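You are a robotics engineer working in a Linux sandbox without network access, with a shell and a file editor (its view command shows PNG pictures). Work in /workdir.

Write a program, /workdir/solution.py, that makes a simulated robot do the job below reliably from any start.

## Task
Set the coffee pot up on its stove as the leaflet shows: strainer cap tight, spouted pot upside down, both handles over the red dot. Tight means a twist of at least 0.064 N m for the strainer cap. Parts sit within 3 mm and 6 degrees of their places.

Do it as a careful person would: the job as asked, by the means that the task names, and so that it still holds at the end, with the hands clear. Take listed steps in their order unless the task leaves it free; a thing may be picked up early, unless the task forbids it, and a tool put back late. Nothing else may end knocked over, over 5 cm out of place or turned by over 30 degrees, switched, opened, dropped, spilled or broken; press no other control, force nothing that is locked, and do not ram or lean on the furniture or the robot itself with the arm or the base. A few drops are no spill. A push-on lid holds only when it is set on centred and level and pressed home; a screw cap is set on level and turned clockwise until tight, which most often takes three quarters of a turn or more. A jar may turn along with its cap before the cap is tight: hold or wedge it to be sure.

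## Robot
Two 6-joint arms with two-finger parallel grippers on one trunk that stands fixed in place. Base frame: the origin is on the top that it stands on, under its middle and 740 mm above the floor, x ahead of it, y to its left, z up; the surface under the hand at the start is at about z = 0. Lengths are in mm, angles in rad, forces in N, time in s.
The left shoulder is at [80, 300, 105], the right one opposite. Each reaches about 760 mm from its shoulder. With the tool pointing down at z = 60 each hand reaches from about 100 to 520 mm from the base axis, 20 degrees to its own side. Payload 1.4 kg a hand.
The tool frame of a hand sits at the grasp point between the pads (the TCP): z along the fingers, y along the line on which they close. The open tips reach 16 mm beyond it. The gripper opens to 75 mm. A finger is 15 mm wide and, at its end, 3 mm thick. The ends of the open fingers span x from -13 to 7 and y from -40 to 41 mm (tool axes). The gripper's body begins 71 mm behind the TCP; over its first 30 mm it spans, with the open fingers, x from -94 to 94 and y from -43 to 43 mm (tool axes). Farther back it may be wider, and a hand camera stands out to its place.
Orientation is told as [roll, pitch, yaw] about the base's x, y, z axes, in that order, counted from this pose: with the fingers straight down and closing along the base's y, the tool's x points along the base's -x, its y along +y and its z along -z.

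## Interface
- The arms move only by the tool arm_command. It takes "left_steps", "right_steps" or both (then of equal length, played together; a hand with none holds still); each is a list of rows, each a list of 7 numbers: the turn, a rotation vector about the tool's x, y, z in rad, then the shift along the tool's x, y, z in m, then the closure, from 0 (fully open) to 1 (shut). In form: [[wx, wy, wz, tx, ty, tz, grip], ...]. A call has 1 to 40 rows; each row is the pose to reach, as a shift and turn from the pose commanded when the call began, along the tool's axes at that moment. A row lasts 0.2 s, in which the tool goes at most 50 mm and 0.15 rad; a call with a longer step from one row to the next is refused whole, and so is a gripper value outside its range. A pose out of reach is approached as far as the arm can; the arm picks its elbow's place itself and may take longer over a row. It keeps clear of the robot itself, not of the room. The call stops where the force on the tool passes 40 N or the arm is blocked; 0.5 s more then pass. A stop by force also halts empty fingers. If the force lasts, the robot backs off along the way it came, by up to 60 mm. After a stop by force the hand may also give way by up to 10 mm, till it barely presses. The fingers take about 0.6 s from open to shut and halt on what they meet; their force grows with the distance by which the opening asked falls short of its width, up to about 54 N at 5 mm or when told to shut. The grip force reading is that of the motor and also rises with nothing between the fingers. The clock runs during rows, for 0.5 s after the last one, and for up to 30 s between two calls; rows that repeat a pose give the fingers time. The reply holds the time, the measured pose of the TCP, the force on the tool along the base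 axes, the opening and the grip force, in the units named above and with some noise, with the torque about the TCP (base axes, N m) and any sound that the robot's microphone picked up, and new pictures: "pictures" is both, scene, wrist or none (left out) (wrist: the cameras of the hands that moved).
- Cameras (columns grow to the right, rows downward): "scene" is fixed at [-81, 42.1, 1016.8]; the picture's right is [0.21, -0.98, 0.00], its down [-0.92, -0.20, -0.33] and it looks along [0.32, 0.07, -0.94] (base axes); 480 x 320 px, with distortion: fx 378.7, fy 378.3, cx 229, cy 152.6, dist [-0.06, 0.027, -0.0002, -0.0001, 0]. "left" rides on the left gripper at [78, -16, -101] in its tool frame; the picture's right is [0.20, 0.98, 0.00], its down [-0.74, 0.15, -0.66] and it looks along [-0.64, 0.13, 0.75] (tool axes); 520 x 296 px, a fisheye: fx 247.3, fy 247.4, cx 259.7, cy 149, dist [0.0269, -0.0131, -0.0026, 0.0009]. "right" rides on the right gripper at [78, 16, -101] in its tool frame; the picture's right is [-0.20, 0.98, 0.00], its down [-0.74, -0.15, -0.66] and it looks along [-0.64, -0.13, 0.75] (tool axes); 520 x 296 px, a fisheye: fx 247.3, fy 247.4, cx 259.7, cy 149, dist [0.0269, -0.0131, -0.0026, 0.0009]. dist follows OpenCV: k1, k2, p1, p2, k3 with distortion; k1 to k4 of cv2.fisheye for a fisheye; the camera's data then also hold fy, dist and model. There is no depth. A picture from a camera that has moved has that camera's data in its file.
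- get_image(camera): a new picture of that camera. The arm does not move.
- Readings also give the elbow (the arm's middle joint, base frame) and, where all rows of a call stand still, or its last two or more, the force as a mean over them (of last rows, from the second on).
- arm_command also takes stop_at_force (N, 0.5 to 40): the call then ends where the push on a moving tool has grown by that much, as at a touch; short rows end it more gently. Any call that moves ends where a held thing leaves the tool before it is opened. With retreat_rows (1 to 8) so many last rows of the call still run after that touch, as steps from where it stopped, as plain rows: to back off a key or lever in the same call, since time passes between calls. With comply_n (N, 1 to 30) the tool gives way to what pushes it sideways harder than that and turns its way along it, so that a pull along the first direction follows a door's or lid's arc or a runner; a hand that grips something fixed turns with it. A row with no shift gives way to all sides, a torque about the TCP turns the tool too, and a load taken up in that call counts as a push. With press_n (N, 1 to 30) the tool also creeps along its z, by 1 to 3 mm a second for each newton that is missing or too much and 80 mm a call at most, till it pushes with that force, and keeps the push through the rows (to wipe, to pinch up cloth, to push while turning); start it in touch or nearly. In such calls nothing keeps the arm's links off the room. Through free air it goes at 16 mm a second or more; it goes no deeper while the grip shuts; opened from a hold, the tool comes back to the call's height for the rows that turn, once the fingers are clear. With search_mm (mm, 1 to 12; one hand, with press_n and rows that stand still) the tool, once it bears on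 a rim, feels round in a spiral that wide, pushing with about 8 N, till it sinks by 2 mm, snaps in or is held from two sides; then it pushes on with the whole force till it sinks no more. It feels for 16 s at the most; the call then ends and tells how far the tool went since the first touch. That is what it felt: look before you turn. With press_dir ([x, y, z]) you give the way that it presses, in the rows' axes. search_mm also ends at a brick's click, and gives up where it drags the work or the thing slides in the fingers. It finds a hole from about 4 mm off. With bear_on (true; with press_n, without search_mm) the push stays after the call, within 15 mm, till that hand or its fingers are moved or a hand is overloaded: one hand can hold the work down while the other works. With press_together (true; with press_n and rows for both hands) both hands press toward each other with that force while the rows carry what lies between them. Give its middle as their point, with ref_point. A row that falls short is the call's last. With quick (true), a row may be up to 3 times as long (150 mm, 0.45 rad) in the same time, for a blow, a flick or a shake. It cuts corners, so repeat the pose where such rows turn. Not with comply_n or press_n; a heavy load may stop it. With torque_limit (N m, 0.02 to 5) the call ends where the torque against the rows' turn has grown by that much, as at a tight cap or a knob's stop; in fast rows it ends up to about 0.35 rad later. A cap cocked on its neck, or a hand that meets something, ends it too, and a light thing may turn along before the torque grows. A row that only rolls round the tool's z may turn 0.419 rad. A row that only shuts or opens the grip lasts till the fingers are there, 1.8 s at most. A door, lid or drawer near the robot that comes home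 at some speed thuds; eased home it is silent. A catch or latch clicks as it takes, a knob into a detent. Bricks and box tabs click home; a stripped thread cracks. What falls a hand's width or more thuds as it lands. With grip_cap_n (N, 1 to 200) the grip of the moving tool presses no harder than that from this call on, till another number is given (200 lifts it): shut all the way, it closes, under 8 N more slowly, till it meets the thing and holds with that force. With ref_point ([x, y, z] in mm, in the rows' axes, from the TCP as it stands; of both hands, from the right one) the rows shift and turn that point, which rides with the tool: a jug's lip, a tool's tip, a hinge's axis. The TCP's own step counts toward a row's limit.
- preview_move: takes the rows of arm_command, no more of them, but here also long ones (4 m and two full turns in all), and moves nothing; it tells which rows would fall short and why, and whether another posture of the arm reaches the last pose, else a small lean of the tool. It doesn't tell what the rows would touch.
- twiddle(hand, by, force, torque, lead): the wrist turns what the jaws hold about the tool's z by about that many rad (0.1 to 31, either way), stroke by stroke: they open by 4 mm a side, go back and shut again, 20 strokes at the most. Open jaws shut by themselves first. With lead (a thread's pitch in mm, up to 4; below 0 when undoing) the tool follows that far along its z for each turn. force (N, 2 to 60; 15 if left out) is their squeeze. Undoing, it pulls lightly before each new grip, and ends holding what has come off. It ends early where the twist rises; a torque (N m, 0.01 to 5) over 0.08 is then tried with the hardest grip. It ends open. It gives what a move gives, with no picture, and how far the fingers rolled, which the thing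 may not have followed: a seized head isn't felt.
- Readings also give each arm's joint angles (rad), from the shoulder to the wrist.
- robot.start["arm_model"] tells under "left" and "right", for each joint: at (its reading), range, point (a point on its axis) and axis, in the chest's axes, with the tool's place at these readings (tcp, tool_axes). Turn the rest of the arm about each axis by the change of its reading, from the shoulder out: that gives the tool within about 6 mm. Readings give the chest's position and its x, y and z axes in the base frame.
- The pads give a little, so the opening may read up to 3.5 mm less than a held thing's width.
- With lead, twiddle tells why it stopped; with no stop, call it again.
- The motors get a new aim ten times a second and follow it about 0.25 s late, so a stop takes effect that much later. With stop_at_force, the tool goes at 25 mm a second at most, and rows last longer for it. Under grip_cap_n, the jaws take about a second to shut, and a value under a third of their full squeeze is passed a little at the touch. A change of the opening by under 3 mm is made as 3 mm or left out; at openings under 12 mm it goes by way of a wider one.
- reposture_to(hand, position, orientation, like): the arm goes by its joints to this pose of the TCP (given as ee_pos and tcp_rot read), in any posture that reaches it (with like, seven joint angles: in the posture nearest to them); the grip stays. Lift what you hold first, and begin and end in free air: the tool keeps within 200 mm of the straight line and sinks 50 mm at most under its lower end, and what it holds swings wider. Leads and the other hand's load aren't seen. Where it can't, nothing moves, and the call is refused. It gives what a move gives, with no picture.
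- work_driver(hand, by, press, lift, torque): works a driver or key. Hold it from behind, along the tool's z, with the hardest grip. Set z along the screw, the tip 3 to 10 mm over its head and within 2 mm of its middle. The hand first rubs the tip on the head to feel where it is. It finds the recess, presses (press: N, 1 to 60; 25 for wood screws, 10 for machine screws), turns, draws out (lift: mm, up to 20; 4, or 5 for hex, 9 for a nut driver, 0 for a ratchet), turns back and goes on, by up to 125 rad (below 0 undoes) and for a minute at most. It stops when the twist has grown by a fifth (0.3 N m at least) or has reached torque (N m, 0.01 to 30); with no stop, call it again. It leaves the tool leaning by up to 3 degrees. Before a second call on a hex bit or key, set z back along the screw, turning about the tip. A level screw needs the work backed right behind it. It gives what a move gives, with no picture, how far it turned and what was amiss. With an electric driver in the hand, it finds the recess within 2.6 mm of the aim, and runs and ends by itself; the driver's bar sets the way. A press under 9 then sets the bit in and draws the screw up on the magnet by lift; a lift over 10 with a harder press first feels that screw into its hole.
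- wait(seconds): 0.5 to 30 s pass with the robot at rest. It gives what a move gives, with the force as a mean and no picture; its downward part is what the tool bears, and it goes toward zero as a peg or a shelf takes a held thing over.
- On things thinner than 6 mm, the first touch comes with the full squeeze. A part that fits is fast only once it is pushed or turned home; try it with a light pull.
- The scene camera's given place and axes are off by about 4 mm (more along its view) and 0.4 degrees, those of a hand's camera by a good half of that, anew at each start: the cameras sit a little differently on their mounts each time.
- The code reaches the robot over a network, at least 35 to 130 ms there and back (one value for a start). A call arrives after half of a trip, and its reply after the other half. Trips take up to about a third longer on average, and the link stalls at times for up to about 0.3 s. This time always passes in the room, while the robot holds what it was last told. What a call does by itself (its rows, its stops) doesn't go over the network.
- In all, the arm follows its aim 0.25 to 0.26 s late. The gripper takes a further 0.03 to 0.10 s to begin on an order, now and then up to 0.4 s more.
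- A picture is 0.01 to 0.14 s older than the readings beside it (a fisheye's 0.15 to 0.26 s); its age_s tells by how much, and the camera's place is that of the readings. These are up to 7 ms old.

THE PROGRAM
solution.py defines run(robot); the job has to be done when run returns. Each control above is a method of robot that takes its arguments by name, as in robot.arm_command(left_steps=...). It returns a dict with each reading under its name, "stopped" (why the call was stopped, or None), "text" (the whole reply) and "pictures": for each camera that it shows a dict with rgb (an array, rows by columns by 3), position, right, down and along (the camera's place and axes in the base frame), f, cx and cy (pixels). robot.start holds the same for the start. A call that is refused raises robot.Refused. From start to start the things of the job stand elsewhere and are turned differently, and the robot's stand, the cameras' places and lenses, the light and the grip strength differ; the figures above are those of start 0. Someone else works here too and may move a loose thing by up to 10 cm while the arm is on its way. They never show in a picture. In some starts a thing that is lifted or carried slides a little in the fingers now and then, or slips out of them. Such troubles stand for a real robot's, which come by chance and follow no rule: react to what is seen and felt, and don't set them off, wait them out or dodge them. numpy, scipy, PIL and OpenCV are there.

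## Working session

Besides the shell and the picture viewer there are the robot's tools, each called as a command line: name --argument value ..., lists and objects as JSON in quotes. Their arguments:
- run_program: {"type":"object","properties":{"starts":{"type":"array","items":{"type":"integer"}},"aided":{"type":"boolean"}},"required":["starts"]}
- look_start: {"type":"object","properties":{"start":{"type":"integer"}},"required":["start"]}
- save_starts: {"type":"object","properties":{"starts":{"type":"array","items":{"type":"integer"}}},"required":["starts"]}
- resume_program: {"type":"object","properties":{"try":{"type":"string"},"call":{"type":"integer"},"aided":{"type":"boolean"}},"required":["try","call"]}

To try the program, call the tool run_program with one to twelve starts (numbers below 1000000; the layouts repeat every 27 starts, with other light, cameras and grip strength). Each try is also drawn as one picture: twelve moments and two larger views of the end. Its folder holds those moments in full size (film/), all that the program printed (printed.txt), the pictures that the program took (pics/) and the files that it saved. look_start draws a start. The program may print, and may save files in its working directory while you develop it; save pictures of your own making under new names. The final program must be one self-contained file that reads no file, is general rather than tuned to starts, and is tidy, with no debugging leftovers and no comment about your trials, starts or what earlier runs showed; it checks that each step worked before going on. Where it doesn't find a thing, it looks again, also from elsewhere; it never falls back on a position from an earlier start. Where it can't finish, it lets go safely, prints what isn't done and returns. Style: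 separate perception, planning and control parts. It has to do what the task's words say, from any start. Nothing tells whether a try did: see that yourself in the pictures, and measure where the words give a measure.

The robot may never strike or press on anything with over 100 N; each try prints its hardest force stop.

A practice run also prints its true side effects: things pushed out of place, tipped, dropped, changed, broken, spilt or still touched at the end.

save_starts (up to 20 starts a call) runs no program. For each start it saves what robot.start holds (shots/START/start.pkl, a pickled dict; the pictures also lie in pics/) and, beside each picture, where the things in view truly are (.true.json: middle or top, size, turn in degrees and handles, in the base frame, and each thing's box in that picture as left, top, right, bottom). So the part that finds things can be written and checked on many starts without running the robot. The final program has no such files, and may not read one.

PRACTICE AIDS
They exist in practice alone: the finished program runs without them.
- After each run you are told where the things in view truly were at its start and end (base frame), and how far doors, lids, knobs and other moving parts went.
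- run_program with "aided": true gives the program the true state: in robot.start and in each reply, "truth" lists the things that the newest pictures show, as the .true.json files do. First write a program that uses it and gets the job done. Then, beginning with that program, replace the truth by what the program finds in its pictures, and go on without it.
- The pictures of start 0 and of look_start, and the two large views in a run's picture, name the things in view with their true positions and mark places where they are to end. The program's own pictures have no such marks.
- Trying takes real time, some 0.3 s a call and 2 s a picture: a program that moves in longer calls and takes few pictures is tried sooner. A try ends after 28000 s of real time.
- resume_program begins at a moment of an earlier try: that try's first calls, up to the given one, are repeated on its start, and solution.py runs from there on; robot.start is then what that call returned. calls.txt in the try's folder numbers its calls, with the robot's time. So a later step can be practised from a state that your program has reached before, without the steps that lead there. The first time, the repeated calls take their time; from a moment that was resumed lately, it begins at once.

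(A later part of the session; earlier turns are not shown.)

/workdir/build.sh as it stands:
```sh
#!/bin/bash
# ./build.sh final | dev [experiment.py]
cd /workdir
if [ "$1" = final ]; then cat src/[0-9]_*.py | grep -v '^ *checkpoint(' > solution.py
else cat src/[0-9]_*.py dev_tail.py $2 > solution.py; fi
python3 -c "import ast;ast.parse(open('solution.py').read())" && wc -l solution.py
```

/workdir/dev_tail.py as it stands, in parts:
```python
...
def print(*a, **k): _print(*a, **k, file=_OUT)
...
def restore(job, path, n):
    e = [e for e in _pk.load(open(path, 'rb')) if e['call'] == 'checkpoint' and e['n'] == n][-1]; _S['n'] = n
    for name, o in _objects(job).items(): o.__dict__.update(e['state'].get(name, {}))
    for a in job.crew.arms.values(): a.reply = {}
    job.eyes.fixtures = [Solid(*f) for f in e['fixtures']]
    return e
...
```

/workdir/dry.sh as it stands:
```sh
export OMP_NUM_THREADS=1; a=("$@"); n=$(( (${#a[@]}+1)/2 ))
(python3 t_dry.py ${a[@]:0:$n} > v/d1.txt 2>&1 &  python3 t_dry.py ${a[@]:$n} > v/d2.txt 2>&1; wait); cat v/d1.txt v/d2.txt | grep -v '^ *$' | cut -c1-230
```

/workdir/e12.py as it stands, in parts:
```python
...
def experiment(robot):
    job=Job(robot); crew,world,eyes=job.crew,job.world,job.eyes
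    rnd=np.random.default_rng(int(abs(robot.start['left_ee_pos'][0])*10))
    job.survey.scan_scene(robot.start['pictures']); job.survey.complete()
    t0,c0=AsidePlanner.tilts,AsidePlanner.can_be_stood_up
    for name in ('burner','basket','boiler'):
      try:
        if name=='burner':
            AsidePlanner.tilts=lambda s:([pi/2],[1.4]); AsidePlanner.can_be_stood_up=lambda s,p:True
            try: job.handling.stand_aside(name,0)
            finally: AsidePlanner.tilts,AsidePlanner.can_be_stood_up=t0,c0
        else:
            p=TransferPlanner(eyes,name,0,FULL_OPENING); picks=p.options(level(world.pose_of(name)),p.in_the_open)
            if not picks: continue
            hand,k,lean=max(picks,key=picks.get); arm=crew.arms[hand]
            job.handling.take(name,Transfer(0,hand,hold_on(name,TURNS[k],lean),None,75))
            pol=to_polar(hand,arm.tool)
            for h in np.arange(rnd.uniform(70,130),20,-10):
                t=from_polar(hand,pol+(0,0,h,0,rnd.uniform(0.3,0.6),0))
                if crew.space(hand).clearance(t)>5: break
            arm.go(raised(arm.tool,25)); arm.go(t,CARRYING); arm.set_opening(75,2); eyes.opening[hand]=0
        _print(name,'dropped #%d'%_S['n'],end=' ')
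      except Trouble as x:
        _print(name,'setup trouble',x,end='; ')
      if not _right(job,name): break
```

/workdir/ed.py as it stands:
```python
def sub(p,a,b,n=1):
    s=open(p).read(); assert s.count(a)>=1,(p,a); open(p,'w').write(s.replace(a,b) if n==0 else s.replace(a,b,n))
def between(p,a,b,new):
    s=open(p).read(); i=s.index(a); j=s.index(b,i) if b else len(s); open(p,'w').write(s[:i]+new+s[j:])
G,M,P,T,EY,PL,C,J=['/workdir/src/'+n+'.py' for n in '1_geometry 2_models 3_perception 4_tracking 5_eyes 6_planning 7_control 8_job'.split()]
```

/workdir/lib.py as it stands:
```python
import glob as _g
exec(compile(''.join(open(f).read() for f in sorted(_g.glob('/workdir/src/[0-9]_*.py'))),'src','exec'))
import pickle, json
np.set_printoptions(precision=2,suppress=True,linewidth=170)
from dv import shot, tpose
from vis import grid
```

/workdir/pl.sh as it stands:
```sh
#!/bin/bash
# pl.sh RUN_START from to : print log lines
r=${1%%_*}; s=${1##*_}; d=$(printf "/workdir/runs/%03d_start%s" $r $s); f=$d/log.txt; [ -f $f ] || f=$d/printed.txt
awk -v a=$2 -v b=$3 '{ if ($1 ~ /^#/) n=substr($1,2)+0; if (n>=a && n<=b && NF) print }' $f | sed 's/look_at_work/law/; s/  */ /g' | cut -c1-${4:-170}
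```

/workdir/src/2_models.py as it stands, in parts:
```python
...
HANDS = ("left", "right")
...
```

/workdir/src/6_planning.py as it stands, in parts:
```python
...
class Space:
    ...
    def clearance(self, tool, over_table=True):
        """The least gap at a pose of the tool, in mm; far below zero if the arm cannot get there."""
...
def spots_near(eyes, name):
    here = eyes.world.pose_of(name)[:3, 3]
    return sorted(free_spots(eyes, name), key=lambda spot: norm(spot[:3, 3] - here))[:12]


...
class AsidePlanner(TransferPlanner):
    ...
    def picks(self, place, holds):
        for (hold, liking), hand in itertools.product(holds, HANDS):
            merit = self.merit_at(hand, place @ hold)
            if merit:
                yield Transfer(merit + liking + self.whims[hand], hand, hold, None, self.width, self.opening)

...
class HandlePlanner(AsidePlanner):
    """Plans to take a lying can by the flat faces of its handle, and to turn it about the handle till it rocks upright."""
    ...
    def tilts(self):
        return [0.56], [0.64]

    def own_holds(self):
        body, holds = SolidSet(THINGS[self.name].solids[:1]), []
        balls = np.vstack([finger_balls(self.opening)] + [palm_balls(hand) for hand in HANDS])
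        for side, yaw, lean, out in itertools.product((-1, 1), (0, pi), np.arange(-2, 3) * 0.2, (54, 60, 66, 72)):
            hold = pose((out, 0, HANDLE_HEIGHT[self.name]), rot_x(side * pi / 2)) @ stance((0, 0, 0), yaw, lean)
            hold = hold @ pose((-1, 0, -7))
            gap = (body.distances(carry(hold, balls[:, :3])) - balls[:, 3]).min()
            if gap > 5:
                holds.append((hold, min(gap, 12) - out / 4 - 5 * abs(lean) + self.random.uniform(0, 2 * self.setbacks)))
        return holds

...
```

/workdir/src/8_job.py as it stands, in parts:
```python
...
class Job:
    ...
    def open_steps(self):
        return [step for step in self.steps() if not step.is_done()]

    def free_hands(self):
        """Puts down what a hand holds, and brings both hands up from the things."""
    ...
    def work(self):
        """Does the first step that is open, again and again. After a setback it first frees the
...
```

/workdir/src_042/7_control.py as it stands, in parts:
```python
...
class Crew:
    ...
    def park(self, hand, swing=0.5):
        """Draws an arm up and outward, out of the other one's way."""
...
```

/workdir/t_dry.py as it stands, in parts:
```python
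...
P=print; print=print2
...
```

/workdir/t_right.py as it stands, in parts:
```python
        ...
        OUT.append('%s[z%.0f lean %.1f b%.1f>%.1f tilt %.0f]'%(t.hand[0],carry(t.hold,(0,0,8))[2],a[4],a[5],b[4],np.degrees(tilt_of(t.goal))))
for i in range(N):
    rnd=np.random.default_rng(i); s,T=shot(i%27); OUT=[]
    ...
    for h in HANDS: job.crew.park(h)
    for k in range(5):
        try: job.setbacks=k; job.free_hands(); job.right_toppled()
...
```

```bash
cd /workdir && sed -i 's/TransferPlanner(eyes,name,0,FULL_OPENING)/TransferPlanner(eyes,name,0,PARTS[name].width,FULL_OPENING)/; s/None,75))/None,PARTS[name].width,75))/' e12.py e11.py && (timeout 500 python3 t_right.py pot 1 12 v | cut -c1-200 & timeout 500 python3 t_right.py pot 2 12 v | cut -c1-200; wait)
```

```text
0 [329.  39.] 8s !the fingers did not close on the pot r[z27 lean -0.4 b-0.3>1.0 tilt 14]
1 [278.  -4.] 9s !the fingers did not close on the pot FAILED
2 [ 354. -189.] 9s !the fingers did not close on the pot FAILED
3 [231. 214.] 10s !the fingers did not close on the pot FAILED
4 [ 313. -152.] 6s !the fingers did not close on the pot r[z9 lean -0.4 b-0.5>-0.1 tilt 109] r[z40 lean -0.5 b0.4>1.0 tilt 0]
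5 [ 273. -123.] 10s !the fingers did not close on the pot FAILED
6 [ 343. -249.] 8s !the fingers did not close on the pot r[z38 lean -0.2 b-0.3>-0.2 tilt 90] r[z40 lean -0.6 b-0.2>1.0 tilt 0]
7 [ 268. -171.] 5s !the fingers did not close on the pot r[z9 lean -0.4 b-0.3>-0.1 tilt 109] r[z39 lean -0.9 b0.6>0.6 tilt 0]
8 [237. 182.] 8s !no hand can move the pot to where it has FAILED
9 [ 466. -455.] 8s !no hand can move the pot to where it has FAILED
10 [ 561. -455.] 8s !no hand can move the pot to where it has FAILED
11 [289.  74.] 9s !the fingers did not close on the pot FAILED
pot 2 4 of 12
0 [329.  39.] 10s !the fingers did not close on the pot FAILED
1 [ 89. -71.] 9s !no hand can move the pot to where it has FAILED
2 [ 354. -189.] 6s !the fingers did not close on the pot r[z9 lean -0.4 b0.5>-0.1 tilt 109] r[z40 lean -0.5 b-0.4>1.0 tilt 0]
3 [231. 214.] 11s !the fingers did not close on the pot FAILED
4 [ 313. -152.] 6s !the fingers did not close on the pot r[z9 lean -0.4 b0.5>-0.1 tilt 109] r[z40 lean -0.6 b-0.2>1.0 tilt 0]
5 [ 273. -123.] 10s !the fingers did not close on the pot FAILED
6 [ 343. -249.] 9s !the fingers did not close on the pot FAILED
7 [ 268. -171.] 9s !the fingers did not close on the pot FAILED
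8 [237. 182.] 8s !no hand can move the pot to where it has FAILED
9 [ 466. -455.] 9s !the fingers did not close on the pot FAILED
10 [ 561. -455.] 8s !no hand can move the pot to where it has FAILED
11 [313. -95.] 9s !the fingers did not close on the pot FAILED
pot 1 2 of 12
```

```bash
cd /workdir && grep -n "width" t_dry.py | cut -c1-220
```

```text
10:    n=s.world.held_by(s.hand) or ('cap' if o==PARTS['cap'].width-10 else None)
11:    s.eyes.opening[s.hand]=max(o,PARTS[n].width-1) if n else o; s.closure=1-o/75
```

```bash
cd /workdir && sed -i "s/max(o,PARTS\[n\].width-1) if n else o/max(o,(JOB.handling.held_width if s.world.held_by(s.hand) else 51)-1) if n else o/" t_dry.py && grep -n "JOB" t_dry.py | cut -c1-120; (timeout 500 python3 t_right.py pot 1 14 v | cut -c1-200 & timeout 500 python3 t_right.py pot 2 14 v | cut -c1-200; wait)
```

```text
11:    s.eyes.opening[s.hand]=max(o,(JOB.handling.held_width if s.world.held_by(s.hand) else 51)-1) if n else o; s.closu
13:    s.world.joints[s.hand]=s.waypoints(tools)[-1]; return .22 if JOB.screwing.turned+.1>THREAD_ANGLE else .05
52:    r=R(); r.start=s; JOB=job=Job(r); t0=time.time()
0 [329.  39.] 2s l[z15 lean 0.2 b-0.0>0.2 tilt 32]
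1 [ 89. -71.] 8s !no hand can move the pot to where it has FAILED
2 [ 354. -189.] 2s r[z15 lean 0.2 b0.0>0.2 tilt 32]
3 [231. 214.] 2s r[z15 lean 0.4 b-0.0>0.1 tilt 32]
4 [ 313. -152.] 2s r[z15 lean 0.2 b-0.0>0.2 tilt 32]
5 [ 273. -123.] 2s r[z15 lean -0.0 b0.0>0.1 tilt 32]
6 [ 343. -249.] 3s r[z15 lean -0.2 b-0.0>0.0 tilt 32]
7 [ 268. -171.] 2s r[z15 lean -0.0 b-0.0>0.1 tilt 32]
8 [237. 182.] 9s !no hand can move the pot to where it has FAILED
9 [ 466. -455.] 2s r[z15 lean 0.2 b0.0>0.2 tilt 32]
10 [ 561. -455.] 9s !no hand can move the pot to where it has FAILED
11 [313. -95.] 2s r[z15 lean -0.2 b0.0>0.0 tilt 32]
12 [ 253. -168.] 2s r[z15 lean 0.4 b0.0>0.1 tilt 32]
13 [124. -18.] 2s r[z15 lean 0.2 b-0.0>0.2 tilt 32]
pot 1 11 of 14
0 [329.  39.] 2s l[z15 lean 0.2 b0.0>0.2 tilt 32]
1 [278.  -4.] 2s l[z15 lean 0.2 b-0.0>0.2 tilt 32]
2 [ 354. -189.] 2s r[z15 lean 0.2 b0.0>0.2 tilt 32]
3 [231. 214.] 4s l[z15 lean -0.0 b-0.0>0.1 tilt 32] {1.9s}
4 [ 313. -152.] 2s r[z15 lean 0.2 b0.0>0.2 tilt 32]
5 [ 273. -123.] 2s r[z15 lean -0.0 b0.0>0.1 tilt 32]
6 [ 343. -249.] 2s r[z15 lean -0.2 b0.0>0.0 tilt 32]
7 [ 268. -171.] 2s r[z15 lean 0.2 b-0.0>0.2 tilt 32]
8 [237. 182.] 9s !no hand can move the pot to where it has FAILED
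9 [ 466. -455.] 9s !no hand can move the pot to where it has FAILED
10 [ 561. -455.] 9s !no hand can move the pot to where it has FAILED
11 [289.  74.] 2s l[z15 lean -0.0 b0.0>0.1 tilt 32]
12 [ 253. -168.] 2s r[z15 lean 0.2 b0.0>-0.0 tilt 32]
13 [124. -18.] 2s r[z15 lean -0.0 b0.0>0.1 tilt 32]
pot 2 11 of 14
```

```bash
cd /workdir && cat > t_hp.py <<'E'
s0=open('t_right.py').read(); 
exec(s0[:s0.index("for i in range(N)")])
body=s0[s0.index("for i in range(N)"):s0.index("    for k in range(5):")].replace("range(N)","(1,8,9,10)")
exec(body+'''
    p=HandlePlanner(job.eyes,name,0,12,36); picks=list(p.picks(pl,p.holds)); spots=spots_near(job.eyes,name)
    P(i,xy.round(),'holds',len(p.holds),'picks',len(picks),{q.hand for q in picks},'spots',[tuple(s[:2,3]) for s in spots][:6], 'best clear',max(p.wide[h].clearance(pl@ho,False) for ho,_ in p.holds for h in HANDS))
''')
E
python3 t_hp.py pot 2 1 | sed 's/np.float64//g'
```

```text
1 [278.  -4.] holds 60 picks 9 {'right', 'left'} spots [((320.0), (40.0)), ((300.0), (-40.0)), ((300.0), (120.0)), ((240.0), (-80.0)), ((360.0), (-80.0)), ((300.0), (-120.0))] best clear 41.39540688531814
8 [237. 182.] holds 60 picks 0 set() spots [((180.0), (160.0)), ((240.0), (200.0)), ((180.0), (240.0)), ((320.0), (200.0)), ((280.0), (260.0)), ((220.0), (300.0))] best clear -44.61957612834785
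9 [ 466. -455.] holds 60 picks 0 set() spots [((360.0), (-360.0)), ((320.0), (-300.0)), ((260.0), (-340.0)), ((360.0), (-220.0)), ((280.0), (-240.0)), ((200.0), (-380.0))] best clear 31.4800879249145
10 [ 561. -455.] holds 60 picks 0 set() spots [((360.0), (-280.0)), ((360.0), (-200.0)), ((300.0), (-240.0)), ((300.0), (-160.0)), ((180.0), (-340.0)), ((240.0), (-200.0))] best clear -1000.0
```

```bash
cd /workdir && python3 - <<'E'
from ed import *
sub(PL,"return [0.56], [0.64]","return [0.56], [0.66]")
sub(PL,"np.arange(-2, 3) * 0.2, (54","np.arange(-3, 4) * 0.2, (54")
E
grep -l restore e*.py | tail -2 | xargs tail -n 8; ./pl.sh 42_79 272 281 140
```

```text
==> e4.py <==
        arm.follow(tools, BRISK); arm.go(tools[-1])
        arm.set_opening(41, 4, pictures='wrist'); show('shut')
        for k in range(8):
            qs = [w.joints_at(hand, tool_at(xy, z, yaw - a)) for a in np.linspace(0, .3, 7)]; yaw -= .3
            cmds = [b - arm.lag.expected(np.sign(b - a)) + arm.push_offsets(b, push * (1 if k else min(1, (i + 1) / 3))) for i, (a, b) in enumerate(zip(qs, qs[1:]))]
            arm.play(cmds + cmds[-1:] * 4, pictures='wrist'); show('turn %d' % k)
        arm.play(list(np.linspace(cmds[-1], arm.joints - arm.lag.expected(0), 4)), pictures='wrist'); show('relaxed')
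    checkpoint(job, 'turned')

==> e9.py <==
def experiment(robot):
    job=Job(robot); e=restore(job,'/workdir/runs/032_start29/log.pkl',86)
    hand=e['more']['transfer'][1]; name=job.world.held_by(hand); arm=job.crew.arms[hand]
    def tell(tag):
        r=robot.r.get_image(camera='scene'); r2=robot.r.get_image(camera=hand)
        _print(tag,[(t['centre'],t['tilt']) for t in r['truth']+r2['truth'] if name in t['name']][:1])
    arm.go(raised(arm.tool,60),CARRYING); tell('up')
    arm.set_opening(75,2); tell('dropped')
#272 lift l pot | pot 1.00/45/0 
#272 checkpoint pot held left lean 0.38 merit 29
#273 STOP/SOUND stopped in row 6 (left hand): the held thing left the tool; the commanded pose is now the measured one [] hover<put_on<bring
#273 TROUBLE ('the left arm was stopped: stopped in row 6 (left hand): the held thing left the tool; the commanded pose is now the measured 
Setback: the left arm was stopped: stopped in row 6 (left hand): the held thing left the tool; the commanded pose is now the measured one
#279 sightings r pot | pot 0.18/88/8 pot 0.34/88/24 pot 0.75/52/28 pot 0.63/52/24 pot 0.14/78/6 pot 0.67/78/17 sto 0.98/59/1 bur 0.00/12/1 
#280 sightings r pot | pot 0.17/82/12 pot 0.33/82/12 pot 0.88/52/1 pot 0.92/52/1 pot 0.40/52/41 pot 0.41/52/13 
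#280 checkpoint every part upright
#280 TROUBLE ('no hand can move the pot to where it has to go',) plan_transfer<stand_aside<right_toppled<work<run<run
Setback: no hand can move the pot to where it has to go
#280 checkpoint every part upright
#280 TROUBLE ('no hand can move the pot to where it has to go',) plan_transfer<stand_aside<right_toppled<work<run<run
Setback: no hand can move the pot to where it has to go
#280 checkpoint every part upright
#280 TROUBLE ('no hand can move the pot to where it has to go',) plan_transfer<stand_aside<right_toppled<work<run<run
Setback: no hand can move the pot to where it has to go
#280 checkpoint every part upright
#280 TROUBLE ('no hand can move the pot to where it has to go',) plan_transfer<stand_aside<right_toppled<work<run<run
Setback: no hand can move the pot to where it has to go
#280 checkpoint every part upright
#280 TROUBLE ('no hand can move the pot to where it has to go',) plan_transfer<stand_aside<right_toppled<work<run<run
Setback: no hand can move the pot to where it has to go
#280 checkpoint every part upright
#280 TROUBLE ('no hand can move the pot to where it has to go',) plan_transfer<stand_aside<right_toppled<work<run<run
Setback: no hand can move the pot to where it has to go
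#280 checkpoint every part upright
#280 TROUBLE ('no hand can move the pot to where it has to go',) plan_transfer<stand_aside<right_toppled<work<run<run
Setback: no hand can move the pot to where it has to go
#280 checkpoint every part upright
#280 TROUBLE ('no hand can move the pot to where it has to go',) plan_transfer<stand_aside<right_toppled<work<run<run
Setback: no hand can move the pot to where it has to go
Not done: every part upright; the pot on top; the pot's handle over the dot
FINAL bur 1.0/16/y0/t0 boi 0.8/56/y2/t0 bas 0.5/66/y0/t0 cap 0.5/124/y0/t0 pot 285.0/-20/y-85/t90 calls 281
END ['every part upright']
```

```bash
cd /workdir && cat > mkres.sh <<'E'
#!/bin/bash
# ./mkres.sh 042_start79 280 : dev build that goes on from a checkpoint
cat > /workdir/e_res.py <<F
def experiment(robot):
    job=Job(robot); restore(job,'/workdir/runs/$1/log.pkl',$2)
    job.work()
    if job.open_steps(): print("Not done")
    job.free_hands()
    for hand in HANDS: job.crew.park(hand)
F
/workdir/build.sh dev e_res.py
E
chmod +x mkres.sh; ./mkres.sh 042_start79 280; sed -n 278,283p runs/042_start79/calls.txt | cut -c1-120
```

```text
2900 solution.py
278 705.3 s get_image
279 709.0 s arm_command
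280 712.9 s arm_command
281 731.6 s arm_command
282 731.7 s get_image
```

resume_program --try "042_start79" --call 280 --aided true

```text
start 79: the program ran to its end; ended at 992 s after 102 calls; force stops 0; side effects: none; picture: runs/043_start79/film.png
truly, at the start (base frame, mm): spirit stove middle [218.0, 178.0, 34.0], turned -176.0 degrees; brass burner middle [77.0, 84.0, 12.0], turned -173.0 degrees; water boiler middle [382.0, 74.0, 30.0], turned -37.0 degrees; coffee basket middle [326.0, 417.0, 34.0], turned 11.0 degrees; spouted pot middle [325.0, -93.0, 30.0], turned 113.0 degrees; strainer cap middle [300.0, 552.0, 6.0], turned -79.0 degrees; leaflet middle [571.0, 21.0, 133.0], turned -87.0 degrees
truly, at the end (base frame, mm): spirit stove middle [218.0, 177.0, 34.0], turned -177.0 degrees; brass burner middle [239.0, 179.0, 28.0], turned -41.0 degrees; water boiler middle [209.0, 175.0, 86.0], turned -176.0 degrees; coffee basket middle [240.0, 178.0, 100.0], turned -32.0 degrees; spouted pot middle [226.0, 177.0, 149.0], turned -176.0 degrees
END [] 1 troubles
```

```bash
cd /workdir && ./pl.sh 43_79 280 400 130 | grep -v " law " | head -60
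```

```text
#280 checkpoint every part upright
#282 watch r | sto 0.87/15/0 pot 0.72/29/2 
#283 watch r | pot 0.88/32/2 
#284 watch r | pot 0.95/39/3 
#285 watch r | pot 0.84/38/3 
#286 watch r | pot 0.88/40/1 
#288 grip r pot | pot 0.82/40/0 
#289 lift r pot | pot 0.88/40/1 
#289 checkpoint pot held right lean 0.00 merit 19
#290 put_down r pot | NOT SEEN {'pot'} 
#302 sightings r pot | pot 0.96/84/1 pot 0.99/84/1 pot 0.17/52/4 pot 0.24/52/9 pot 0.04/52/0 pot 0.37/52/8 sto 0.97/91/1 bur 0.00/
#303 sightings r pot | pot 1.00/87/1 pot 1.00/86/1 pot 0.08/24/1 pot 0.08/24/1 pot 0.14/78/10 pot 0.29/78/8 pot 0.00/26/1 pot 0.00
#303 checkpoint the pot on top
#304 sightings r pot | pot 0.96/82/0 sto 0.97/66/0 bur 0.41/17/1 
#305 watch r pot | pot 1.00/80/1 sto 0.92/39/0 
#306 watch r pot | pot 0.99/75/0 sto 0.84/19/0 
#307 watch r pot | pot 0.96/57/1 
#309 grip r pot | pot 0.91/34/1 
#310 lift r pot | pot 0.94/34/0 sto 0.67/12/2 
#310 checkpoint pot held right lean 0.12 merit 34
#311 put_down r pot | pot 0.88/34/11 sto 0.98/44/0 bur 0.93/14/0 
#317 put_down r pot | pot 0.97/76/1 sto 0.88/52/0 bur 0.96/25/1 
#319 watch l pot | pot 1.00/67/0 
#320 watch l pot | pot 1.00/71/1 
#321 watch l pot | pot 0.90/67/4 
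#322 watch l pot | pot 1.00/65/1 
#323 watch l pot | pot 0.94/65/3 
#325 grip l pot | pot 1.00/45/2 
#326 lift l pot | pot 1.00/44/1 
#326 checkpoint pot held left lean 0.38 merit 29
#327 STOP/SOUND stopped in row 9 (left hand): the held thing left the tool; the commanded pose is now the measured one [] hover<pu
#327 TROUBLE ('the left arm was stopped: stopped in row 9 (left hand): the held thing left the tool; the commanded pose is now the
Setback: the left arm was stopped: stopped in row 9 (left hand): the held thing left the tool; the commanded pose is now the measu
#333 sightings l pot | pot 0.26/88/5 pot 0.47/88/8 pot 0.37/73/15 pot 0.27/73/5 pot 0.98/48/6 pot 0.98/48/5 cap 1.00/13/0 
#334 sightings l pot | pot 0.39/88/10 pot 0.44/88/9 pot 0.15/51/2 pot 0.50/51/23 pot 0.00/49/1 pot 0.02/49/1 pot 0.88/78/3 pot 0.8
#334 checkpoint every part upright
#337 watch r | sto 1.00/31/0 pot 0.97/35/2 
#338 watch r | pot 0.92/39/1 
#339 watch r | pot 0.89/45/3 
#340 watch r | pot 0.86/44/1 
#341 watch r | pot 0.84/44/1 
#343 grip r pot | pot 0.91/44/0 
#344 lift r pot | pot 0.86/44/0 
#344 checkpoint pot held right lean 0.00 merit 19
#345 put_down r pot | NOT SEEN {'pot'} 
#357 sightings r pot | pot 0.97/86/1 pot 1.00/86/1 pot 0.06/52/0 pot 0.28/52/5 pot 0.00/12/0 pot 0.00/12/0 pot 0.06/52/8 pot 0.38/
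#358 sightings r pot | pot 0.99/88/1 pot 0.98/88/1 pot 0.81/27/1 pot 0.83/24/1 pot 0.12/77/7 pot 0.29/77/13 pot 0.19/52/9 pot 0.42
#358 checkpoint the pot on top
#359 sightings r pot | pot 0.95/85/0 sto 0.99/102/1 bur 0.00/14/1 bas 0.86/22/1 cap 0.81/42/1 
#361 watch l pot | pot 0.99/70/0 
#362 watch l pot | pot 0.95/75/2 
#363 watch l pot | pot 0.90/77/1 
#364 watch l pot | pot 0.95/75/1 
#366 grip l pot | pot 0.95/53/1 
#367 lift l pot | pot 0.82/53/1 
#367 checkpoint pot held left lean 0.52 merit 29
#379 leave_on_stove l pot | pot 1.00/64/1 MISS [-0.3 -0.3 0. ] y0.1 t0.1 true [-0.5 0. 0. ] y1 t0
#379 checkpoint the pot's handle over the dot
#380 sightings l pot | pot 0.95/75/1 MISS [-0.2 -0.3 0. ] y0.3 t0.1 true [-0.5 0. 0. ] y1 t0
FINAL bur 1.0/16/y0/t0 boi 1.2/56/y1/t0 bas 0.5/66/y0/t0 cap 0.5/124/y0/t0 pot 1.0/119/y1/t0 calls 381
```

```bash
cd /workdir; ./pl.sh 42_73 195 215 150 | grep -v watch
```

```text
#195 sightings r boiler | boi 1.00/12/2 sto 0.97/104/0 bas 0.95/20/0 cap 1.00/64/0 pot 0.94/74/1 MISS [ 1.3 -0.2 0. ] y-5.4 t-0.0 true [ 1. -0.4 0. ] 
#202 grip l boiler | boi 0.76/17/0 boi 0.76/17/0 sto 0.89/38/1 cap 1.00/37/0 MISS [ 1. -0.3 -0. ] y-5.3 t0.2 true [ 1. -0.4 0. ] y-5 t0
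#203 law l boiler,stove | boi 0.71/17/0 boi 0.71/17/0 sto 0.89/36/0 cap 1.00/37/0 MISS [ 0.4 -0.9 0.5] y0.0 t1.8 true [ 1.5 -0.9 -2. ] y0 t2
#204 law l boiler,stove | boi 0.71/17/0 boi 0.71/17/0 sto 0.94/36/0 cap 1.00/37/0 MISS [ 0.6 -0.5 0.7] y0.0 t1.8 true [ 1.5 -0.9 -1. ] y0 t2
#205 law l boiler,stove | boi 0.76/17/0 boi 0.76/17/0 sto 0.89/37/1 cap 1.00/37/0 MISS [ 1. -0.1 1.6] y0.1 t1.7 true [ 2.1 -0.2 -1. ] y0 t1
#206 law l boiler,stove | boi 0.76/17/0 boi 0.76/17/0 sto 0.92/37/0 cap 1.00/37/0 MISS [0.3 0.4 1.5] y0.0 t1.9 true [ 0.7 -0.2 -1. ] y0 t2
#207 law l boiler,stove | boi 0.76/17/0 boi 0.76/17/0 sto 0.95/37/0 cap 1.00/37/0 MISS [-0. 0.3 0.4] y0.1 t2.2 true [ 0.7 -0.2 -2. ] y0 t2
#210 leave_on_stove l boiler | sto 0.91/23/0 bas 1.00/19/0 cap 0.98/64/0 pot 0.89/70/0 NOT SEEN {'boiler'} MISS [-0. 0.4 0. ] y0.1 t-0.0 true [-0. 0.4
#210 checkpoint the boiler's handle over the dot
#212 sightings r boiler | boi 1.00/18/0 sto 0.94/102/0 bas 1.00/20/0 cap 1.00/64/0 pot 0.99/71/0 MISS [0.1 0.4 0. ] y-0.1 t-0.0 true [-0. 0.4 0. ] y0 
#212 checkpoint the pot on top
#213 sightings r pot | pot 0.98/87/1 sto 0.94/33/3 
```

```bash
cd /workdir && cat > t_tw.py <<'E'
import glob,re,sys
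for d in sorted(glob.glob('runs/%03d_start*'%int(sys.argv[1]))):
    t=open(d+'/log.txt').read().splitlines(); P=[(int(l.split()[0][1:]),float(l.split()[3])) for l in t if ' press twist' in l]
    groups=[[P[0]]] if P else []
    for a,b in zip(P,P[1:]):
        if b[0]-a[0]>2: groups.append([])
        groups[-1].append(b)
    free=sorted(x for g in groups[:-1] for _,x in g[:2])
    print(d[5:],len(groups),'free %.2f'%free[len(free)//2] if free else '', '|',' | '.join(' '.join('%.2f'%x for _,x in g) for g in groups[-2:]))
E
python3 t_tw.py 42 | cut -c1-170
```

```text
042_start69 7 free 0.07 | 0.05 | 0.12 0.13 0.12 0.13 0.22 0.22 0.25
042_start70 7 free 0.04 | 0.05 0.05 0.14 0.07 | 0.04 0.10 0.11 0.15 0.22 0.22 0.22
042_start71 7 free 0.07 | 0.07 0.03 0.09 0.09 | 0.13 0.07 0.16 0.20 0.21 0.22 0.21
042_start72 7 free 0.07 | 0.06 0.04 0.04 0.04 0.06 0.04 0.07 | 0.11 0.14 0.16 0.10 0.24 0.25 0.22
042_start73 7 free 0.03 | 0.05 | 0.06 0.08 0.17 0.11 0.20 0.21 0.21
042_start74 6 free 0.04 | 0.04 0.04 0.06 0.08 | 0.10 0.08 0.10 0.11 0.18 0.18 0.24
042_start75 6 free 0.04 | 0.03 0.04 0.01 0.10 | 0.07 0.09 0.09 0.11 0.21 0.21 0.22
042_start76 6 free 0.07 | 0.05 0.09 0.05 0.06 0.05 0.05 0.07 | 0.08 0.13 0.09 0.12 0.19 0.17 0.19
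042_start77 6 free 0.03 | 0.02 0.04 0.04 0.04 0.05 0.07 0.10 | 0.05 0.16 0.10 0.13 0.19 0.20 0.22
042_start78 7 free 0.06 | 0.02 0.07 0.02 0.11 | 0.14 0.14 0.15 0.24 0.24 0.23 0.24
042_start79 8 free 0.04 | 0.07 0.04 0.06 | 0.10 0.08 0.15 0.12 0.14 0.23 0.25
042_start80 6 free 0.05 | 0.02 0.05 0.04 0.05 0.07 0.07 0.10 | 0.13 0.10 0.12 0.17 0.21 0.24 0.18
```

```bash
cd /workdir && ./dry.sh 17 8 2>&1 | grep " st(" | cut -c1-200; ./build.sh dev; cp -r src src_044
```

```text
17 st(352,  53) 9s  bur:l0.38/31 boi:l0.12/32 bas:l0.38/30 {0.9s} cap:l0.25/31 [screw l l0.38 13] pot:l0.38/28
 8 st(225,  -1) 13s  bur:r0.38/33 boi:r0.12/34 bas:l0.25/27 {0.8s} {1.2s} cap:r0.12/30 {1.0s} [screw r l0.25 15] pot:l0.38/29
2894 solution.py
```

run_program --starts '[81,82,83,84,85,86,87,88,89,90,91,92]' --aided true

```text
start 81: the program ran to its end; ended at 783 s after 282 calls; force stops 0; side effects: none; picture: runs/044_start81/film.png
truly, at the start (base frame, mm): spirit stove middle [192.0, 37.0, 34.0], turned -153.0 degrees; brass burner middle [121.0, -139.0, 12.0], turned -110.0 degrees; water boiler middle [306.0, 482.0, 30.0], turned 114.0 degrees; coffee basket middle [293.0, 298.0, 34.0], turned 109.0 degrees; spouted pot middle [334.0, -28.0, 30.0], turned 87.0 degrees; strainer cap middle [400.0, 223.0, 6.0], turned 168.0 degrees; leaflet middle [624.0, 47.0, 133.0], turned -81.0 degrees
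truly, at the end (base frame, mm): spirit stove middle [192.0, 37.0, 34.0], turned -153.0 degrees; brass burner middle [210.0, 47.0, 28.0], turned 9.0 degrees; water boiler middle [183.0, 35.0, 86.0], turned -154.0 degrees; coffee basket middle [209.0, 48.0, 100.0], turned 32.0 degrees; spouted pot middle [196.0, 41.0, 149.0], turned -153.0 degrees
END [] 5 troubles

start 82: the program ran to its end; ended at 810 s after 291 calls; force stops 0; side effects: none; picture: runs/044_start82/film.png
truly, at the start (base frame, mm): spirit stove middle [143.0, 92.0, 34.0], turned 98.0 degrees; brass burner middle [341.0, -121.0, 12.0], turned -50.0 degrees; water boiler middle [291.0, 65.0, 30.0], turned 70.0 degrees; coffee basket middle [266.0, 242.0, 34.0], turned 114.0 degrees; spouted pot middle [171.0, -64.0, 30.0], turned 165.0 degrees; strainer cap middle [442.0, 293.0, 6.0], turned -19.0 degrees; leaflet middle [612.0, 154.0, 133.0], turned -87.0 degrees
truly, at the end (base frame, mm): spirit stove middle [143.0, 92.0, 34.0], turned 98.0 degrees; brass burner middle [145.0, 71.0, 28.0], turned -42.0 degrees; water boiler middle [141.0, 101.0, 86.0], turned 98.0 degrees; coffee basket middle [144.0, 71.0, 100.0], turned 76.0 degrees; spouted pot middle [142.0, 85.0, 149.0], turned 98.0 degrees; leaflet middle [612.0, 154.0, 133.0], turned -87.0 degrees
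END [] 1 troubles

start 83: the program ran to its end; ended at 612 s after 235 calls; force stops 0; side effects: none; picture: runs/044_start83/film.png
truly, at the start (base frame, mm): spirit stove middle [200.0, -3.0, 34.0], turned -29.0 degrees; brass burner middle [382.0, 7.0, 12.0], turned 130.0 degrees; water boiler middle [265.0, 200.0, 30.0], turned 175.0 degrees; coffee basket middle [434.0, 244.0, 34.0], turned -159.0 degrees; spouted pot middle [361.0, -299.0, 30.0], turned -157.0 degrees; strainer cap middle [309.0, 412.0, 6.0], turned -91.0 degrees; leaflet middle [606.0, 40.0, 133.0], turned -89.0 degrees
truly, at the end (base frame, mm): spirit stove middle [200.0, -3.0, 34.0], turned -29.0 degrees; brass burner middle [181.0, 8.0, 28.0], turned 10.0 degrees; water boiler middle [207.0, -7.0, 86.0], turned -28.0 degrees; coffee basket middle [180.0, 8.0, 100.0], turned 124.0 degrees; spouted pot middle [192.0, 1.0, 149.0], turned -28.0 degrees
END [] 0 troubles

start 84: the program ran to its end; ended at 1033 s after 336 calls; force stops 0; side effects: none; picture: runs/044_start84/film.png
truly, at the start (base frame, mm): spirit stove middle [357.0, 209.0, 34.0], turned -119.0 degrees; brass burner middle [321.0, -8.0, 12.0], turned -66.0 degrees; water boiler middle [120.0, 145.0, 30.0], turned -69.0 degrees; coffee basket middle [196.0, 342.0, 34.0], turned -144.0 degrees; spouted pot middle [262.0, -189.0, 30.0], turned -119.0 degrees; strainer cap middle [346.0, 411.0, 6.0], turned 28.0 degrees; leaflet middle [569.0, 206.0, 133.0], turned -88.0 degrees
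truly, at the end (base frame, mm): spirit stove middle [357.0, 209.0, 34.0], turned -119.0 degrees; water boiler middle [355.0, 204.0, 56.0], turned -119.0 degrees; coffee basket middle [358.0, 210.0, 88.0], turned 146.0 degrees; spouted pot middle [406.0, -69.0, 30.0], turned -32.0 degrees; strainer cap middle [347.0, 189.0, 107.0], turned -5.0 degrees; leaflet middle [570.0, 206.0, 133.0], turned -88.0 degrees
END ['the pot on top'] 8 troubles

start 85: the program ran to its end; ended at 716 s after 259 calls; force stops 0; side effects: none; picture: runs/044_start85/film.png
truly, at the start (base frame, mm): spirit stove middle [101.0, -118.0, 34.0], turned 176.0 degrees; brass burner middle [319.0, -102.0, 12.0], turned -10.0 degrees; water boiler middle [272.0, 188.0, 30.0], turned -138.0 degrees; coffee basket middle [501.0, 218.0, 34.0], turned 147.0 degrees; spouted pot middle [340.0, -229.0, 30.0], turned 65.0 degrees; strainer cap middle [305.0, 307.0, 6.0], turned -69.0 degrees; leaflet middle [531.0, -104.0, 133.0], turned -89.0 degrees
truly, at the end (base frame, mm): spirit stove middle [101.0, -118.0, 34.0], turned 176.0 degrees; brass burner middle [122.0, -121.0, 28.0], turned 6.0 degrees; water boiler middle [94.0, -118.0, 86.0], turned 176.0 degrees; coffee basket middle [124.0, -121.0, 100.0], turned 57.0 degrees; spouted pot middle [109.0, -119.0, 149.0], turned 176.0 degrees; leaflet middle [531.0, -104.0, 133.0], turned -89.0 degrees
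END [] 1 troubles

start 86: the program ran to its end; ended at 630 s after 234 calls; force stops 0; side effects: none; picture: runs/044_start86/film.png
truly, at the start (base frame, mm): spirit stove middle [194.0, 89.0, 34.0], turned -9.0 degrees; brass burner middle [384.0, 0.0, 12.0], turned 99.0 degrees; water boiler middle [281.0, 234.0, 30.0], turned -68.0 degrees; coffee basket middle [339.0, 73.0, 34.0], turned -171.0 degrees; spouted pot middle [372.0, -147.0, 30.0], turned 119.0 degrees; strainer cap middle [231.0, 357.0, 6.0], turned -48.0 degrees; leaflet middle [574.0, 61.0, 133.0], turned -98.0 degrees
truly, at the end (base frame, mm): spirit stove middle [194.0, 89.0, 34.0], turned -9.0 degrees; brass burner middle [172.0, 92.0, 28.0], turned 130.0 degrees; water boiler middle [203.0, 88.0, 86.0], turned -10.0 degrees; coffee basket middle [174.0, 93.0, 100.0], turned 104.0 degrees; spouted pot middle [188.0, 91.0, 149.0], turned -9.0 degrees
END [] 0 troubles

start 87: the program ran to its end; ended at 595 s after 226 calls; force stops 0; side effects: none; picture: runs/044_start87/film.png
truly, at the start (base frame, mm): spirit stove middle [297.0, -1.0, 34.0], turned 4.0 degrees; brass burner middle [408.0, 98.0, 12.0], turned -101.0 degrees; water boiler middle [212.0, 214.0, 30.0], turned -153.0 degrees; coffee basket middle [234.0, 458.0, 34.0], turned 75.0 degrees; spouted pot middle [233.0, -237.0, 30.0], turned -99.0 degrees; strainer cap middle [445.0, 399.0, 6.0], turned -71.0 degrees; leaflet middle [621.0, 114.0, 133.0], turned -80.0 degrees
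truly, at the end (base frame, mm): spirit stove middle [297.0, -1.0, 34.0], turned 4.0 degrees; brass burner middle [275.0, -2.0, 28.0], turned -97.0 degrees; water boiler middle [305.0, -1.0, 86.0], turned 5.0 degrees; coffee basket middle [274.0, -3.0, 100.0], turned 11.0 degrees; spouted pot middle [288.0, -2.0, 149.0], turned 5.0 degrees; strainer cap middle [274.0, -3.0, 130.0], turned -149.0 degrees
END [] 0 troubles

start 88: the program ran to its end; ended at 588 s after 217 calls; force stops 0; side effects: none; picture: runs/044_start88/film.png
truly, at the start (base frame, mm): spirit stove middle [161.0, -1.0, 34.0], turned 145.0 degrees; brass burner middle [447.0, -306.0, 12.0], turned 169.0 degrees; water boiler middle [380.0, 316.0, 30.0], turned 169.0 degrees; coffee basket middle [133.0, 174.0, 34.0], turned 4.0 degrees; spouted pot middle [288.0, -233.0, 30.0], turned 130.0 degrees; strainer cap middle [218.0, 179.0, 6.0], turned -104.0 degrees; leaflet middle [522.0, 24.0, 133.0], turned -98.0 degrees
truly, at the end (base frame, mm): spirit stove middle [161.0, -1.0, 34.0], turned 145.0 degrees; brass burner middle [179.0, -13.0, 28.0], turned -46.0 degrees; water boiler middle [154.0, 6.0, 86.0], turned 143.0 degrees; coffee basket middle [178.0, -11.0, 100.0], turned -25.0 degrees; spouted pot middle [166.0, -3.0, 149.0], turned 145.0 degrees
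END [] 0 troubles

start 89: the program ran to its end; ended at 664 s after 245 calls; force stops 0; side effects: none; picture: runs/044_start89/film.png
truly, at the start (base frame, mm): spirit stove middle [226.0, 20.0, 34.0], turned 89.0 degrees; brass burner middle [138.0, 192.0, 12.0], turned -25.0 degrees; water boiler middle [361.0, -37.0, 30.0], turned 59.0 degrees; coffee basket middle [37.0, -115.0, 34.0], turned -170.0 degrees; spouted pot middle [244.0, 251.0, 30.0], turned -114.0 degrees; strainer cap middle [76.0, 99.0, 6.0], turned -5.0 degrees
truly, at the end (base frame, mm): spirit stove middle [226.0, 20.0, 34.0], turned 89.0 degrees; brass burner middle [225.0, -2.0, 28.0], turned -6.0 degrees; water boiler middle [226.0, 28.0, 86.0], turned 89.0 degrees; coffee basket middle [225.0, -2.0, 100.0], turned -122.0 degrees; spouted pot middle [225.0, 13.0, 149.0], turned 89.0 degrees
END [] 1 troubles

start 90: the program ran to its end; ended at 599 s after 228 calls; force stops 0; side effects: none; picture: runs/044_start90/film.png
truly, at the start (base frame, mm): spirit stove middle [143.0, -84.0, 34.0], turned -72.0 degrees; brass burner middle [396.0, -275.0, 12.0], turned -75.0 degrees; water boiler middle [163.0, 190.0, 30.0], turned -72.0 degrees; coffee basket middle [362.0, -53.0, 34.0], turned -172.0 degrees; spouted pot middle [487.0, -420.0, 30.0], turned -171.0 degrees; strainer cap middle [398.0, 202.0, 6.0], turned 11.0 degrees; leaflet middle [585.0, -95.0, 133.0], turned -97.0 degrees
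truly, at the end (base frame, mm): spirit stove middle [143.0, -84.0, 34.0], turned -72.0 degrees; brass burner middle [135.0, -63.0, 28.0], turned -57.0 degrees; water boiler middle [144.0, -93.0, 86.0], turned -72.0 degrees; coffee basket middle [135.0, -65.0, 100.0], turned -114.0 degrees; spouted pot middle [139.0, -79.0, 149.0], turned -72.0 degrees; strainer cap middle [135.0, -65.0, 130.0], turned -83.0 degrees
END [] 0 troubles

start 91: the program ran to its end; ended at 706 s after 269 calls; force stops 0; side effects: none; picture: runs/044_start91/film.png
truly, at the start (base frame, mm): spirit stove middle [315.0, -429.0, 34.0], turned -23.0 degrees; brass burner middle [537.0, -215.0, 12.0], turned -165.0 degrees; water boiler middle [148.0, 42.0, 30.0], turned 132.0 degrees; coffee basket middle [360.0, -67.0, 34.0], turned 119.0 degrees; spouted pot middle [625.0, -410.0, 30.0], turned 23.0 degrees; strainer cap middle [203.0, -215.0, 6.0], turned 176.0 degrees
truly, at the end (base frame, mm): spirit stove middle [315.0, -428.0, 34.0], turned -23.0 degrees; brass burner middle [296.0, -420.0, 28.0], turned 113.0 degrees; water boiler middle [323.0, -431.0, 86.0], turned -25.0 degrees; coffee basket middle [296.0, -418.0, 100.0], turned 75.0 degrees; spouted pot middle [309.0, -424.0, 149.0], turned -23.0 degrees; strainer cap middle [296.0, -418.0, 130.0], turned 136.0 degrees
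END [] 4 troubles

start 92: the program ran to its end; ended at 600 s after 231 calls; force stops 0; side effects: none; picture: runs/044_start92/film.png
truly, at the start (base frame, mm): spirit stove middle [179.0, 45.0, 34.0], turned 148.0 degrees; brass burner middle [227.0, -91.0, 12.0], turned -51.0 degrees; water boiler middle [256.0, 218.0, 30.0], turned 90.0 degrees; coffee basket middle [345.0, 398.0, 34.0], turned -175.0 degrees; spouted pot middle [397.0, -134.0, 30.0], turned -7.0 degrees; strainer cap middle [349.0, 98.0, 6.0], turned -3.0 degrees; leaflet middle [601.0, 28.0, 133.0], turned -90.0 degrees
truly, at the end (base frame, mm): spirit stove middle [179.0, 45.0, 34.0], turned 148.0 degrees; brass burner middle [198.0, 33.0, 28.0], turned -44.0 degrees; water boiler middle [172.0, 51.0, 86.0], turned 146.0 degrees; coffee basket middle [198.0, 34.0, 100.0], turned 109.0 degrees; spouted pot middle [186.0, 42.0, 149.0], turned 147.0 degrees
END [] 0 troubles
```

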